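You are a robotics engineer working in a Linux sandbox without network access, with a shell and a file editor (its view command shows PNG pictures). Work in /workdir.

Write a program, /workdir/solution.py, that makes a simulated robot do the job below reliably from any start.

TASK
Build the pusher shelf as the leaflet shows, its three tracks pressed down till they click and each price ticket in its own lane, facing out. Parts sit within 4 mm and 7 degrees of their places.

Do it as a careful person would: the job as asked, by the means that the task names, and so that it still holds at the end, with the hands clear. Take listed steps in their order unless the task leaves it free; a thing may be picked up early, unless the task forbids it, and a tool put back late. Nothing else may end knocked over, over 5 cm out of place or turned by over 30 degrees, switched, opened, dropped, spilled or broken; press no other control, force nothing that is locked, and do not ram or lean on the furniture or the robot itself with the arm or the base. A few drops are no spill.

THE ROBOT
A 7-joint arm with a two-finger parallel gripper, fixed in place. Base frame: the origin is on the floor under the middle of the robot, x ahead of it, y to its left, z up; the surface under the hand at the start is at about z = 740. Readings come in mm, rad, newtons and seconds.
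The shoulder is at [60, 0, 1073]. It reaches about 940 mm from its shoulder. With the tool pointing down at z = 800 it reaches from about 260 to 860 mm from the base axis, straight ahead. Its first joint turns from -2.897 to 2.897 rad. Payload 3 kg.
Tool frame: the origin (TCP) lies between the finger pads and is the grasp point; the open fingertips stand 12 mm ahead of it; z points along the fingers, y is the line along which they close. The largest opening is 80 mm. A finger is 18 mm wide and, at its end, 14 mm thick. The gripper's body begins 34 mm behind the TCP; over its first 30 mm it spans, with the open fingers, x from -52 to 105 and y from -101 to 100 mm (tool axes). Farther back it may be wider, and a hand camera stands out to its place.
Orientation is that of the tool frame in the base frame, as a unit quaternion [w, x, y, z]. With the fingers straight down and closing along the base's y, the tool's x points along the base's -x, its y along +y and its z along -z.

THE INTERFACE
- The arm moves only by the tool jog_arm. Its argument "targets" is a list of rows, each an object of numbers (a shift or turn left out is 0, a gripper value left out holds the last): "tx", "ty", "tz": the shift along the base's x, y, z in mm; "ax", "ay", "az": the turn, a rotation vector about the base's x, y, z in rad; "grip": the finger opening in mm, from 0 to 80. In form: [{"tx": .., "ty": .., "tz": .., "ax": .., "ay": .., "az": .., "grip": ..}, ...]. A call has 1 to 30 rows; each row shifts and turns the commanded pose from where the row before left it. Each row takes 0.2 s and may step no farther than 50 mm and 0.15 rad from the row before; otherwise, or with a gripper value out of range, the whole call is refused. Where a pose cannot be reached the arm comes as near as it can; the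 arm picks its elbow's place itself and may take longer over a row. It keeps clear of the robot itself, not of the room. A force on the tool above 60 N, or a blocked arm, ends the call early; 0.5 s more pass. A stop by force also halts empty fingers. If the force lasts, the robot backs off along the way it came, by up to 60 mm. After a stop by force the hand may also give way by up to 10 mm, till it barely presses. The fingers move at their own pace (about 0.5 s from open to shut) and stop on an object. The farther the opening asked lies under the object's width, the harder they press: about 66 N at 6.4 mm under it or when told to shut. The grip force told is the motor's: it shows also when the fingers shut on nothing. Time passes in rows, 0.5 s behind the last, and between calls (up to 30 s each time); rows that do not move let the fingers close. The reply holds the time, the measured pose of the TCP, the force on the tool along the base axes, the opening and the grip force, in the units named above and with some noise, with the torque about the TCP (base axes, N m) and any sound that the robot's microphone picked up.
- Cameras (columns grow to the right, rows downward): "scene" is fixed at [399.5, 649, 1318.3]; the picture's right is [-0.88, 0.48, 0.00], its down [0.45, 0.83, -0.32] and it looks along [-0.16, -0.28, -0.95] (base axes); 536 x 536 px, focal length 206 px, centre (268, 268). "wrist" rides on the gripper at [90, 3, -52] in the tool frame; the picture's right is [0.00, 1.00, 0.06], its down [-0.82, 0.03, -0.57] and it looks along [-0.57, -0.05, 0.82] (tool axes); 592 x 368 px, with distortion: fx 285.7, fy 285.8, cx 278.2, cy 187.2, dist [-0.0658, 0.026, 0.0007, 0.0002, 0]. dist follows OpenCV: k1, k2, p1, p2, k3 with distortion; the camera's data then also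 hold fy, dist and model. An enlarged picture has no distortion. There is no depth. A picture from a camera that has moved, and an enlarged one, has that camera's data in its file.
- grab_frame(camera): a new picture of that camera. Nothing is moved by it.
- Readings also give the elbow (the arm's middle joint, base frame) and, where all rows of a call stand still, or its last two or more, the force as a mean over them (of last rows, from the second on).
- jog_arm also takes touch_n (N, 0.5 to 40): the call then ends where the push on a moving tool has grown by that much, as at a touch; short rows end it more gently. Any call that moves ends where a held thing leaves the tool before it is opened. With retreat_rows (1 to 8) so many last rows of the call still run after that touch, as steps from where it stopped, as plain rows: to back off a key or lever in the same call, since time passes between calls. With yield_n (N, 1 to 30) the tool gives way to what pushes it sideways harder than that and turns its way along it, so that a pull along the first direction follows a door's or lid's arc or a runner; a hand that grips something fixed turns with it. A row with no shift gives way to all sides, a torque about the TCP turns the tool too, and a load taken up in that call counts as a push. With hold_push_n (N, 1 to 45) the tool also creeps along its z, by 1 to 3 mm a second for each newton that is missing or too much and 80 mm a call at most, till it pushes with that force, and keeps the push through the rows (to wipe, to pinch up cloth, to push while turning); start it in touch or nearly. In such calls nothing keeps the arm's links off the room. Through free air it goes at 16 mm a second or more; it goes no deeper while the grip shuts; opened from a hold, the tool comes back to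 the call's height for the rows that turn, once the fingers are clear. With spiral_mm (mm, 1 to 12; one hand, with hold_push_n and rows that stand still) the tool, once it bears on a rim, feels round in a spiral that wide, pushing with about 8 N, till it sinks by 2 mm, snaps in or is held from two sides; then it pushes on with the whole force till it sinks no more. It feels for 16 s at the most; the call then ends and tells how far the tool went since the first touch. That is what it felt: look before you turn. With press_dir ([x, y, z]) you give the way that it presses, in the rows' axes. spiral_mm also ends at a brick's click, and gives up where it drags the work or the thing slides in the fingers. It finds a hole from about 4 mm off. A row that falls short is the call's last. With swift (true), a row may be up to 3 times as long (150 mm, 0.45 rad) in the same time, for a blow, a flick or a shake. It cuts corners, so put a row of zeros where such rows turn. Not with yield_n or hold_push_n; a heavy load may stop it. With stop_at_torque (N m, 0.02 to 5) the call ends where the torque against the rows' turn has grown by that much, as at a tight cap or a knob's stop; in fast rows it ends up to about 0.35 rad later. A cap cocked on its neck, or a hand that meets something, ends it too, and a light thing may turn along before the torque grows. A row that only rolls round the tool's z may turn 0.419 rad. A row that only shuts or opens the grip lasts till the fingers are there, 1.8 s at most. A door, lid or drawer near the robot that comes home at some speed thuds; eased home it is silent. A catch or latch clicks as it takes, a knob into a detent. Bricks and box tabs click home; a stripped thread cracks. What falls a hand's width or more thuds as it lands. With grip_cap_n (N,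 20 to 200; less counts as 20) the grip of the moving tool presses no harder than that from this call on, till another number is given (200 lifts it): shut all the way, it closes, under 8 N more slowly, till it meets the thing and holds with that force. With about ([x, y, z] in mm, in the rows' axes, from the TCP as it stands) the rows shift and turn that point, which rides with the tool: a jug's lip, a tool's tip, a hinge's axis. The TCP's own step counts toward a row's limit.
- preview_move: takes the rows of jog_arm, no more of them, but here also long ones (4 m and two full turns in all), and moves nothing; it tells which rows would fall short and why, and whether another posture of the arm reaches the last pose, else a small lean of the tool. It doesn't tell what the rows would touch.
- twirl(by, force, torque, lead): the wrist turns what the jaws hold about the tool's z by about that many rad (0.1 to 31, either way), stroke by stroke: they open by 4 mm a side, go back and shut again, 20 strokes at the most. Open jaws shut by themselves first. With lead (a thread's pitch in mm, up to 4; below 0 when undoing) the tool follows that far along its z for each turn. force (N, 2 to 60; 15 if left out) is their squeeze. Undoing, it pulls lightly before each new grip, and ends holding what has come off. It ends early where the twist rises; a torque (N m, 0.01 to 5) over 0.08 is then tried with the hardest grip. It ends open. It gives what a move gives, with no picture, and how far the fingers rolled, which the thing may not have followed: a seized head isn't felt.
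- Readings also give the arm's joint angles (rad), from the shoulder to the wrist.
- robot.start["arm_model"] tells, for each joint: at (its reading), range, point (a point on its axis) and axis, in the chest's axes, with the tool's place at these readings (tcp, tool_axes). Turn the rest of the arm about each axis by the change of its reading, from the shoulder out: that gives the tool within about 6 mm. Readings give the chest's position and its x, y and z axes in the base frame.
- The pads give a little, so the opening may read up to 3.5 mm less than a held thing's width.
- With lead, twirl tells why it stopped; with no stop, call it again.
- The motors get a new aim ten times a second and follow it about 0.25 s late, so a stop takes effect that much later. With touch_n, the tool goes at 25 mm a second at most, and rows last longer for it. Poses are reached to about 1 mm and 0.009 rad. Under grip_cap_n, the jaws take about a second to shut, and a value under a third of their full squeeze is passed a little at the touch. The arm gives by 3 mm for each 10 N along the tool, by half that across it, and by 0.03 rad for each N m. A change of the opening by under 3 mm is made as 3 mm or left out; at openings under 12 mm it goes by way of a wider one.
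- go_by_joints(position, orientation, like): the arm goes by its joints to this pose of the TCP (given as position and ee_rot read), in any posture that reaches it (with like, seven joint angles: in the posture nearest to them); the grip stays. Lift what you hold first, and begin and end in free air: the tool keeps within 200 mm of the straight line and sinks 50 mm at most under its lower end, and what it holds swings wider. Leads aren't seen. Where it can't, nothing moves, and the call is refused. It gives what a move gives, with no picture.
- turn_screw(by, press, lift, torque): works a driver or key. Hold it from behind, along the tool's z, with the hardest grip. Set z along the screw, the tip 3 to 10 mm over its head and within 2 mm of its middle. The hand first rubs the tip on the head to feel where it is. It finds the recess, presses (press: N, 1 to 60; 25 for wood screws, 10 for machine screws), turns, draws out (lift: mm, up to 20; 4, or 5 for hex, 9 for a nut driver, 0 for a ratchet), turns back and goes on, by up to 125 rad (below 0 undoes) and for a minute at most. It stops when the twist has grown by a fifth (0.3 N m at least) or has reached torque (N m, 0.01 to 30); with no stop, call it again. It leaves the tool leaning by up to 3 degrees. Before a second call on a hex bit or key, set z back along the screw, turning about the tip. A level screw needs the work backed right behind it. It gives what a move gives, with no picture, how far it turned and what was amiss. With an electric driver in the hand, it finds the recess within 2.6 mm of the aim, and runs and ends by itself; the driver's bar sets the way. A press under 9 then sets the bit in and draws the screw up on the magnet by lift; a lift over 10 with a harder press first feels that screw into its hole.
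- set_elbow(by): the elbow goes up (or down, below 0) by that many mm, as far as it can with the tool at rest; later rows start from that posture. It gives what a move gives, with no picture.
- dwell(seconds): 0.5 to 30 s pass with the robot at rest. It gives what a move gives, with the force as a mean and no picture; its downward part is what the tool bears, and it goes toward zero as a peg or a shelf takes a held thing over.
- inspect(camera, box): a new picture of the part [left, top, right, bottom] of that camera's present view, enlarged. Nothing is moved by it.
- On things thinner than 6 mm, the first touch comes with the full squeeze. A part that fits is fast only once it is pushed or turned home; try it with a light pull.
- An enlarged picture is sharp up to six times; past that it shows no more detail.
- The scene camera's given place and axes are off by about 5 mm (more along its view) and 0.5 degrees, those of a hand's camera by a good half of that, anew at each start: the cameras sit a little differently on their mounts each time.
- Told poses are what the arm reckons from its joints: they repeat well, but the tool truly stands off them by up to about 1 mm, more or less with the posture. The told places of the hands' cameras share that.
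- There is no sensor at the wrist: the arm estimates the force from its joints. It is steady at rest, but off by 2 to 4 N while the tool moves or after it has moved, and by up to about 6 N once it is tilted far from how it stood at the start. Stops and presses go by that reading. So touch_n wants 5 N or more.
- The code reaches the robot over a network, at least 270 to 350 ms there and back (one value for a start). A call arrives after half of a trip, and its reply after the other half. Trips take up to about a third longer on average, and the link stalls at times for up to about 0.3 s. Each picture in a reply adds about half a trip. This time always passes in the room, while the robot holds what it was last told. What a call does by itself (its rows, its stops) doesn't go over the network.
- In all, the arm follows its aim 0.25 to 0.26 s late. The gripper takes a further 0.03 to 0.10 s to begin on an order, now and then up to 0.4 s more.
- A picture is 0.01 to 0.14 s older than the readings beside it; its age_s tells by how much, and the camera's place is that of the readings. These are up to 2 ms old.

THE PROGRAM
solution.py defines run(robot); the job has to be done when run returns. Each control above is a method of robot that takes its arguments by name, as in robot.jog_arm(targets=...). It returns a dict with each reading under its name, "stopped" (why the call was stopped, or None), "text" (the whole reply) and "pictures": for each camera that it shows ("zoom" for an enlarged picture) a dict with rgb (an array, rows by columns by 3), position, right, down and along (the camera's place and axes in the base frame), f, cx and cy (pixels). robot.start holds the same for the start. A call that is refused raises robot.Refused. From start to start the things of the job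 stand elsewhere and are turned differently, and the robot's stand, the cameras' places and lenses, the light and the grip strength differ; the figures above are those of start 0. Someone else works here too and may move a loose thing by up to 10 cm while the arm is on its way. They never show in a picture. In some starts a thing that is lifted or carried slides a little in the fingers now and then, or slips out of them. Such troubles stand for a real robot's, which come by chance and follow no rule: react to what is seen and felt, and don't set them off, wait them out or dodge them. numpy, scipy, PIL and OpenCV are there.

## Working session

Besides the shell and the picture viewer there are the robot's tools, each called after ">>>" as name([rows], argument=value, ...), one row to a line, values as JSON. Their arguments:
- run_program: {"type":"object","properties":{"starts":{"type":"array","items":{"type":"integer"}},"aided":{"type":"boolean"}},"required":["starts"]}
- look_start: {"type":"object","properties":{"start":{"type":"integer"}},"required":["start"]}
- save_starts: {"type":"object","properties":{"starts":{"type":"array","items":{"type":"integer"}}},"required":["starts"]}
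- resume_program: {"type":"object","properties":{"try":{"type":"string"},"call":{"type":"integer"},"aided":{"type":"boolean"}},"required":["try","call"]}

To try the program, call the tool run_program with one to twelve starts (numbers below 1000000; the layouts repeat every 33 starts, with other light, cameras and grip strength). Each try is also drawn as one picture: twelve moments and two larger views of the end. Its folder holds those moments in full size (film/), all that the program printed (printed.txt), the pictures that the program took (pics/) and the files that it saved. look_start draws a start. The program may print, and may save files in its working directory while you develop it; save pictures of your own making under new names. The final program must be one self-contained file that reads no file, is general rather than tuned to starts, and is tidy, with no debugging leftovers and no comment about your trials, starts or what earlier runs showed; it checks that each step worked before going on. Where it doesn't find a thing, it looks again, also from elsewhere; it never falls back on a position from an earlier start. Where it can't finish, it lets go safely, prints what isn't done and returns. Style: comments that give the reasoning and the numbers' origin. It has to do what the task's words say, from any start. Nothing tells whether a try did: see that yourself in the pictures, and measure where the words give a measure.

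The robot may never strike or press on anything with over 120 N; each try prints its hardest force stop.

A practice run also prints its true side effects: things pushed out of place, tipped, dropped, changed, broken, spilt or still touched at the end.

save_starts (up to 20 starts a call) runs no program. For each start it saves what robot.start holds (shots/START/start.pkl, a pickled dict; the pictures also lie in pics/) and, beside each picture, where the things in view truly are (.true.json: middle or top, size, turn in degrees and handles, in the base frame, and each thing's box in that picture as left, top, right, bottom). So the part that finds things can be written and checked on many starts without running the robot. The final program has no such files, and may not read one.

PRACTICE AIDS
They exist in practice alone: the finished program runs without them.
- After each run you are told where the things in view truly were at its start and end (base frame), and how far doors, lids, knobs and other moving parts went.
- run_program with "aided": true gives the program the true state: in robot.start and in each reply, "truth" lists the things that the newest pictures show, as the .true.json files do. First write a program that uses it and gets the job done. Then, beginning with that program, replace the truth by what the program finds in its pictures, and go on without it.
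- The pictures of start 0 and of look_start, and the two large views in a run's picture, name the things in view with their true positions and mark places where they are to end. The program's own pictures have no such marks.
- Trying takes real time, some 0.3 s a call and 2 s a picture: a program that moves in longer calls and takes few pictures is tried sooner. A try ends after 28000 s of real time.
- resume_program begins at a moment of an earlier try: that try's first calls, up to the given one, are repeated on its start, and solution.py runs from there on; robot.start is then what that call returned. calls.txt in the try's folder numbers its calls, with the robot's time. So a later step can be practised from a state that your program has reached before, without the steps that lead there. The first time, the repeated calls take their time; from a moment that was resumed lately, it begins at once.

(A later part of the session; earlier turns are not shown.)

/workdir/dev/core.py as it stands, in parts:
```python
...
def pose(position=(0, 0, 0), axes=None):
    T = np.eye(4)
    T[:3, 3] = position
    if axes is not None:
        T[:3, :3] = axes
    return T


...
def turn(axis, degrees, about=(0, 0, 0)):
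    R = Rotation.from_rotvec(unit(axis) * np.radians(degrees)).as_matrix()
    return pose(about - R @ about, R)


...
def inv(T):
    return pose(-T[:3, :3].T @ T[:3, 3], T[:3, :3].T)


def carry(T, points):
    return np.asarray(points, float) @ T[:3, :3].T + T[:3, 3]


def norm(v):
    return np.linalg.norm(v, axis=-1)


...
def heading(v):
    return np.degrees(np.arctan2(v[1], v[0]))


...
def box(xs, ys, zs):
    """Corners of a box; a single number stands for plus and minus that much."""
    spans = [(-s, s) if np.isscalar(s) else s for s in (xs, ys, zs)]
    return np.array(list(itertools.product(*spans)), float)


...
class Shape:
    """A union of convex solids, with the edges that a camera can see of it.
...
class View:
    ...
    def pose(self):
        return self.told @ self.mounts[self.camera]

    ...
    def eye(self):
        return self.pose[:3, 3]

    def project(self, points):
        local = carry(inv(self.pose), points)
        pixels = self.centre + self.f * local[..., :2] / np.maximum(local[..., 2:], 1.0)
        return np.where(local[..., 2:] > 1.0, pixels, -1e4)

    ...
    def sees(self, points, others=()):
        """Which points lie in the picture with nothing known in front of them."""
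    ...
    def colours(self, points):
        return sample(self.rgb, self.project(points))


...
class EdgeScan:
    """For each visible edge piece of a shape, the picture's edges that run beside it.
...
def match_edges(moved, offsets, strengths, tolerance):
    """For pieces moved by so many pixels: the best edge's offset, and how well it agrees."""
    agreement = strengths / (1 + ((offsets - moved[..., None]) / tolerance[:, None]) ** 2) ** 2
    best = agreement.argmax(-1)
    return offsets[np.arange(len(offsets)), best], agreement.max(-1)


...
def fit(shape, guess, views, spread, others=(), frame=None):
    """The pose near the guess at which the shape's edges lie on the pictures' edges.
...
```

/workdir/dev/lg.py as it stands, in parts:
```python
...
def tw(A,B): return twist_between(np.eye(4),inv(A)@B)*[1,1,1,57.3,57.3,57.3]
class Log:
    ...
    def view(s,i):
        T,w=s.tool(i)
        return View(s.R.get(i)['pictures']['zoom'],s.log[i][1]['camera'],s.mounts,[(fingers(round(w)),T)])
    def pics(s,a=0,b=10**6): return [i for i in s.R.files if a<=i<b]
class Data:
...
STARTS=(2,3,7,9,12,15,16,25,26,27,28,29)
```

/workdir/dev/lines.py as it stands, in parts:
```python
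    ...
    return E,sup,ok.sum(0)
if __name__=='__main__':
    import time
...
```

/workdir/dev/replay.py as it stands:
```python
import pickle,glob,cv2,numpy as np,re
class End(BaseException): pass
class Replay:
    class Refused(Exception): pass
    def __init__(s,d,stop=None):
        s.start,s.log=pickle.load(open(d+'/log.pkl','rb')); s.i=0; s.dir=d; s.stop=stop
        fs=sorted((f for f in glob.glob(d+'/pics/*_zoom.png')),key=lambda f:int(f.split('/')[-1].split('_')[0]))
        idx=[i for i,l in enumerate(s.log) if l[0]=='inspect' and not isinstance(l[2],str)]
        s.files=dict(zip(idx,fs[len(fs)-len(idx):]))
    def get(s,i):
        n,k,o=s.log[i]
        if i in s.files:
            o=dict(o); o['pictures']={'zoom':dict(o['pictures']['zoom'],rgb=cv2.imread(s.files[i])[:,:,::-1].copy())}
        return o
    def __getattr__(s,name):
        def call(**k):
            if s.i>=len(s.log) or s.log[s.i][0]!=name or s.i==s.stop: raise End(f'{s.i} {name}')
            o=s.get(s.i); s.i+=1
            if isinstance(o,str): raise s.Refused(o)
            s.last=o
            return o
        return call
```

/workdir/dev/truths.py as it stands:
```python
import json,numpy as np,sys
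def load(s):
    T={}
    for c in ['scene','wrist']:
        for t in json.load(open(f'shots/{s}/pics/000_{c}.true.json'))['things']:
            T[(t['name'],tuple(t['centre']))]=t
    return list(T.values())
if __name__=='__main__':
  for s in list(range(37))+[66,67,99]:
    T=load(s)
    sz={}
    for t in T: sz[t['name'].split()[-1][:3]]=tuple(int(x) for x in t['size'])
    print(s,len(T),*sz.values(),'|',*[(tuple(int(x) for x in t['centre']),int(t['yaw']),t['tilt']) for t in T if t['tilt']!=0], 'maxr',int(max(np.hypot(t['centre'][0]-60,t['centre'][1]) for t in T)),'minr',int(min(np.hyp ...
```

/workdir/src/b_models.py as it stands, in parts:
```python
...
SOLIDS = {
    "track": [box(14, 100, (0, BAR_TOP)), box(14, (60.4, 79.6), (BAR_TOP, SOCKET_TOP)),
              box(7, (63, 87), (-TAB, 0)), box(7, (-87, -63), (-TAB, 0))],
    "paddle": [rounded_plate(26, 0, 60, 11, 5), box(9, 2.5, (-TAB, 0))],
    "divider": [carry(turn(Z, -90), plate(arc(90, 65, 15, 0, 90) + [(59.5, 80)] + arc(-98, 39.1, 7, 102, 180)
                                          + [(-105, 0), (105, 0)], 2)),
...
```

View /tmp/a.png

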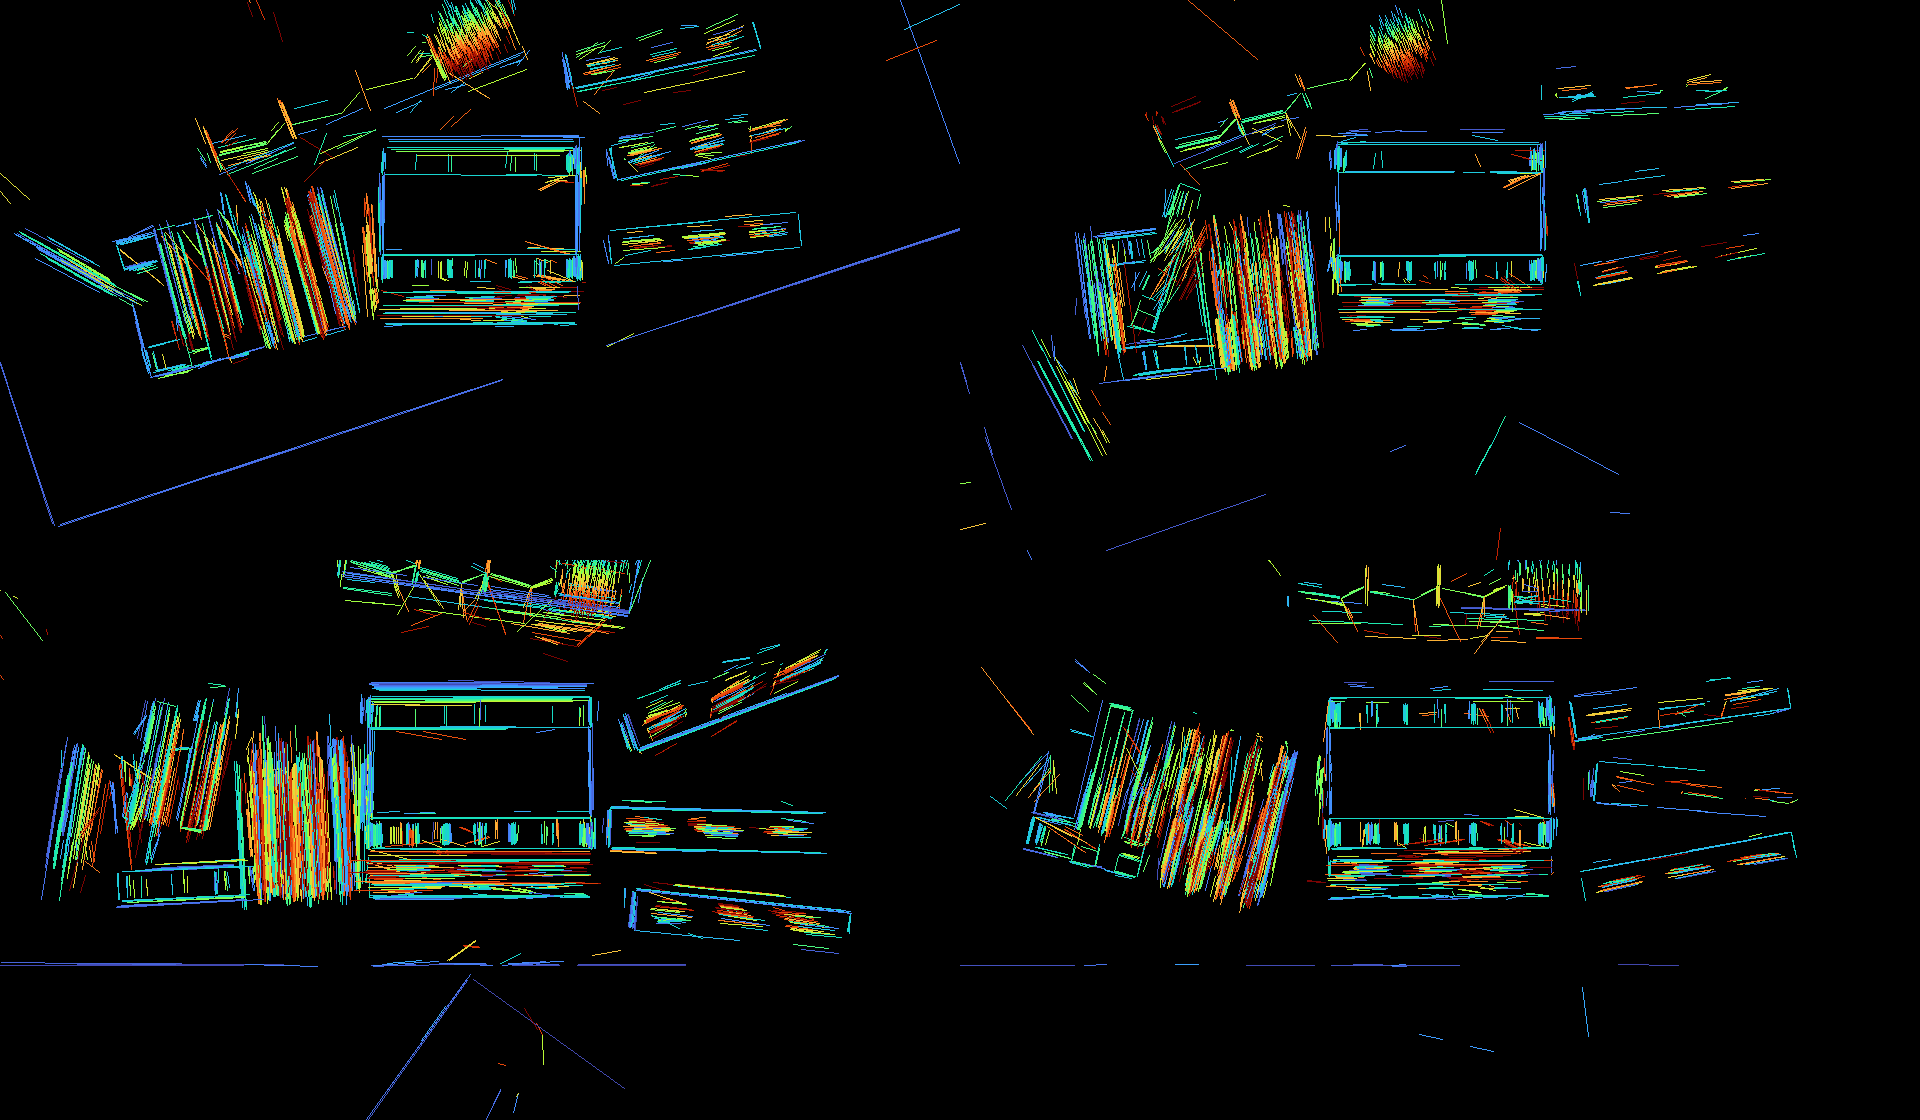

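```bash
cd /workdir && cat >> dev/lg.py <<'E'
def ortho(view,T,scale,xs,ys,k=3):
    x,y=np.meshgrid(np.arange(*xs,1/k),np.arange(ys[1],ys[0],-1/k))
    im=view.colours(carry(T,scale*np.dstack([x,y,0*x])))[:,:,::-1].astype('u1').copy()
    for a in range(int(np.ceil(xs[0]/10))*10,xs[1],10):
        c=int((a-xs[0])*k); cv2.line(im,(c,0),(c,12 if a%50==0 else 5),(0,0,255)); cv2.line(im,(c,len(im)),(c,len(im)-(12 if a%50==0 else 5)),(0,0,255))
        if a%50==0: cv2.putText(im,str(a),(c+2,24),0,.4,(0,0,255))
    for a in range(int(np.ceil(ys[0]/10))*10,ys[1],10):
        c=int((ys[1]-a)*k); cv2.line(im,(0,c),(12 if a%50==0 else 5,c),(0,0,255))
        if a%50==0: cv2.putText(im,str(a),(14,c+4),0,.4,(0,0,255))
    return im
def tpose(t,scale): return pose(t['centre'])@turn(Z,t['yaw'])@turn(Y,-t['tilt'])@pose(-Shape(SOLIDS[t['name'].split()[-1]],scale).centre)
E
python - <<'E'
import sys; sys.path.insert(0,'dev')
from lg import *
L=Log('runs/010_start26'); T=L.start['truth']; k=L.scale
d=[t for t in T if 'divider' in t['name']]; R=tpose(d[0],k); R[:3,:3]=turn(Z,heading(np.subtract(d[3]['centre'],d[0]['centre'])))[:3,:3]
N=[N for N in L.notes if N['kind']=='divider' and 'lost' in N][0]; ii=L.pics(N['lost'])[:4]
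a=[ortho(L.view(i),R,k,(-40,320),(-115,115),2.6) for i in (ii[1],ii[2])]
L=Log('runs/010_start3'); T=L.start['truth']; k=L.scale
d=sorted([t for t in T if 'stop' in t['name']],key=lambda t:t['centre'][1]); R=tpose(d[1],k); R[:3,:3]=turn(Z,heading(np.subtract(d[2]['centre'],d[0]['centre'])))[:3,:3]
N=[N for N in L.notes if N['kind']=='ticket'][0]; ii=L.pics(N['i0'])[:2]
b=[ortho(L.view(i),R,k,(-180,180),(-50,50),2.6) for i in ii]
cv2.imwrite('/tmp/a.png',np.vstack([np.hstack(a),np.hstack(b)]))
import truths
P=[];Q=[]
for s in range(33):
    T=truths.load(s); k=np.mean([t['size'][1]/210 for t in T if 'divider' in t['name']])
    for n in ('paddle','stop','ticket'):
        c=np.array([t['centre'] for t in T if n in t['name']])
        if len(c)==3: P.append(sorted(norm(c-np.roll(c,1,0))/k))
    c=np.array([t['centre'] for t in T if 'divider' in t['name']])
    if len(c)==4: Q.append(norm(np.diff(c,axis=0))/k)
print(np.mean(P,0),np.std(P,0),np.mean(Q,0),np.std(Q,0))
E
```

```text
[ 87.97  88.51 176.48] [0.35 0.31 0.47] [34.95 34.98 35.03] [0.43 0.45 0.37]
```

View /tmp/a.png

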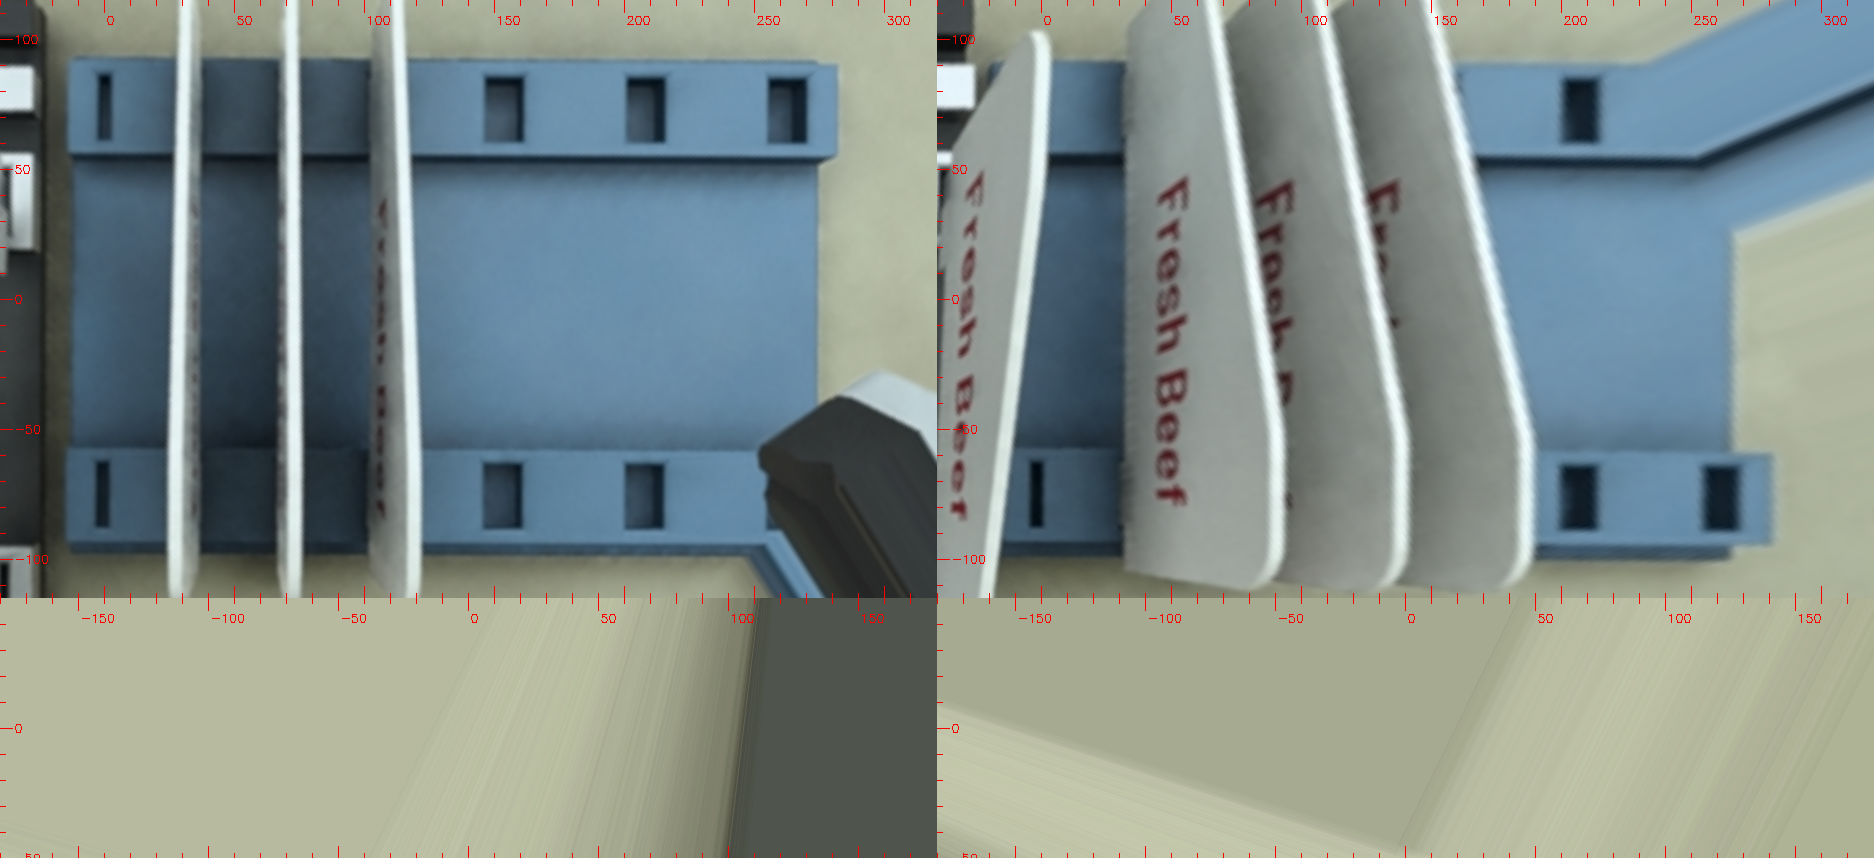

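```bash
cd /workdir && cat > dev/dims3.py <<'E'
from lg import *
def score(sh,T,views,others):
    t=0
    for v in views:
        s=EdgeScan(sh,T,v,0,others)
        if len(s.weight): z=np.zeros(len(s.weight)); t+=(match_edges(z,s.offsets,s.strengths,z+1.2)[1]-.3)@s.weight
    return t
def tune(make,p,cases,spread,steps=(2,1,.5)):
    p=np.array(p,float)
    for st in steps:
        for c in cases: f=fit(Shape(make(*p),c['k']),c['T'],c['v'],spread,c['o']); c['T']=f.pose; c['q']=f.quality
        for i in range(len(p)):
            ds=np.arange(-2,3)*st; sc=[sum(score(Shape(make(*(p+d*np.eye(len(p))[i])),c['k']),c['T'],c['v'],c['o']) for c in cases) for d in ds]
            p[i]+=ds[np.argmax(sc)]
        print(p,np.array([c['q'] for c in cases]),flush=True)
    print('offs',np.mean([tw(c['T0'],c['T']) for c in cases],0),np.std([tw(c['T0'],c['T']) for c in cases],0))
if __name__=='__main__':
  racks=[];holders=[]
  for s in (2,3,9,12,25,28):
    D=Data(s); k=D.scale; T=D.truth
    o=[(Shape(SOLIDS[t['name'].split()[-1]],k),tpose(t,k)) for t in T if t['tilt']==0]; z=D.pan[2,3]-4.1*k
    d=[t for t in T if 'divider' in t['name']]; R=pose(np.r_[d[0]['centre'][:2],z])@turn(Z,heading(np.subtract(d[3]['centre'],d[0]['centre'])))
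    racks.append(dict(k=k,T=R,T0=R,v=D.sv[3:],o=o))
    for n in ('paddle','ticket'):
        c=np.array([t['centre'] for t in T if n in t['name']]); R=pose(np.r_[c.mean(0)[:2],z])@turn(Z,heading(c[0]-c[1]))
        holders.append(dict(k=k,T=R,T0=R,v=D.sv[:3],o=o))
  if sys.argv[1]=='r': tune(lambda a,b,c,d,e,f,g:[box((a,b),c,(-20.3,g)),box((a,d),(e,f),(g,0)),box((a,d),(-f,-e),(g,0))],[-14.5,275,96,282.5,57,93,-11.3],racks,(2,2,.3,.01,.01,1))
  else: tune(lambda a,b,c:[box(a,b,(-20.3,c))],[133,27,0],holders,(2,2,.1,.01,.01,1))
E
cd /workdir; (python dev/dims3.py r > /tmp/r.txt &  python dev/dims3.py h; wait; cat /tmp/r.txt); python - <<'E'
import sys; sys.path.insert(0,'dev')
from lg import *
for s,o,px in ((25,(592,746),[(758,887),(966,887),(968,1038),(757,1038)]),(12,(592,373),[(719,535),(966,534),(973,723),(709,720)]),(3,(592,0),[(777,150),(999,139),(1015,323),(768,309)]),(16,(0,746),[(289,857),(551,881),(512,1081),(264,1005)]),(28,(592,1119),[(872,1236),(1111,1253),(1105,1428),(857,1409)])):
    D=Data(s); v=D.leaf[0]; P=np.array([591,372])-(np.array(px)-o); tab=D.pan[2,3]-24.4*D.scale
    def pts(x): return carry(pose((x[0],x[1],tab+2))@turn(Z,x[2])@turn(X,-x[3]),[(-x[4],0,x[5]),(x[4],0,x[5]),(x[4],0,0),(-x[4],0,0)])
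    c=carry(D.pan,(0,270,0)); r=least_squares(lambda x:(v.project(pts(x))-P).ravel(),[c[0],c[1],heading(D.pan[:,0]),20,200,300]); print(s,round(D.scale,3),r.x,r.cost,carry(inv(D.pan),np.r_[r.x[:2],0])[:2],np.hypot(r.x[0]-60,r.x[1]))
E
```

```text
[135.  27.  -2.] [0.58 0.52 0.58 0.6  0.7  0.6  0.49 0.57 0.68 0.54 0.59 0.58]
[135.  26.  -4.] [0.63 0.6  0.63 0.69 0.73 0.63 0.56 0.63 0.74 0.61 0.65 0.65]
[135.5  25.5  -3.5] [0.73 0.86 0.71 0.83 0.79 0.8  0.71 0.77 0.77 0.83 0.76 0.82]
offs [-0.41 -0.37  0.02  0.    0.   -0.01] [0.72 1.37 0.02 0.   0.   0.29]
[-14.5 279.  100.  282.5  57.   93.  -11.3] [0.61 0.71 0.65 0.61 0.62 0.6 ]
[-14.5 281.   99.  282.5  57.   93.  -11.3] [0.65 0.78 0.74 0.73 0.7  0.74]
[-15.  282.   99.  282.   57.   93.  -11.8] [0.72 0.8  0.77 0.76 0.81 0.79]
offs [ 1.2   0.4  -0.04  0.    0.   -0.08] [0.74 0.64 0.33 0.   0.   0.33]
25 1.026 [927.23  -9.51 -95.73  29.9  200.93 288.83] 0.21228906247227197 [-20.23 198.92] 867.2833731615455
12 0.927 [689.17 520.12 -56.2   29.83 201.54 287.92] 2.448012854485981 [-69.99 170.92] 816.323270563719
3 1.022 [785.23 253.24 -79.38  30.29 215.22 306.98] 0.3405407501896081 [-40.35 200.19] 768.1713082197629
16 1.072 [737.25 311.67 -78.55  29.92 201.49 286.06] 0.3777652071488949 [ -3.97 244.43] 745.524688831496
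28 1.041 [918.73  96.76 -72.05  29.96 217.64 311.06] 0.35566250376804703 [121.86 245.08] 864.1644862305352
```

```bash
cd /workdir && python - <<'E'
import sys; sys.path.insert(0,'dev')
from lg import *
rows=[]
for s in STARTS:
    D=Data(s); k=D.scale; T=[t for t in D.truth if t['tilt']==0]
    o=[(Shape(SOLIDS[t['name'].split()[-1]],k),tpose(t,k)) for t in T]
    def sw(pts_list):
        c=[v.colours(p)[v.sees(p,oo)] for p,oo in pts_list for v in D.sv]; c=np.vstack(c) if c else np.zeros((1,3))
        c=c[np.argsort(c.sum(1))]; c=c[np.linspace(0,len(c)-1,110).astype(int)]
        im=np.pad(np.tile(c[None,:,::-1].astype('u1'),(50,1,1)),((0,16),(0,8),(0,0))); cv2.putText(im,'%d %d %d'%tuple(np.median(c,0)),(2,62),0,.4,(255,255,255)); return im
    g=np.random.default_rng(0)
    def part(n,lo,hi): return sw([(carry(b[1],k*g.uniform(lo,hi,(12,3))),[x for x in o if x is not b]) for t,b in zip(T,o) if n in t['name']])
    pan=lambda lo,hi: sw([(carry(D.pan,k*g.uniform(lo,hi,(30,3))),o)])
    rows.append(np.hstack([pan((15,-65,0),(30,-45,0)),pan((-100,-10,-11),(100,50,-11)),pan((-100,-175,-24),(100,-165,-24)),part('track',(-8,-80,6),(8,40,6)),part('track',(-8,66,22),(8,74,22)),part('divider',(0,-90,20),(0,90,40)),part('divider',(0,-80,79),(0,-62,79.5)),part('stop',(-22,0,25),(22,0,45)),part('paddle',(-20,0,15),(20,0,50)),part('chuck',(-25,0,25),(25,0,32)),part('round',(-25,0,25),(25,0,32)),part('lean',(-25,0,25),(25,0,32)),part('ticket',(-15,-4,3),(15,-4,15)),part('ticket',(37,-15,-4),(45,15,-4)),part('track',(24,-40,-11),(30,40,-11))]))
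cv2.imwrite('/tmp/a.png',np.vstack(rows))
E
```

```text
(no output)
```

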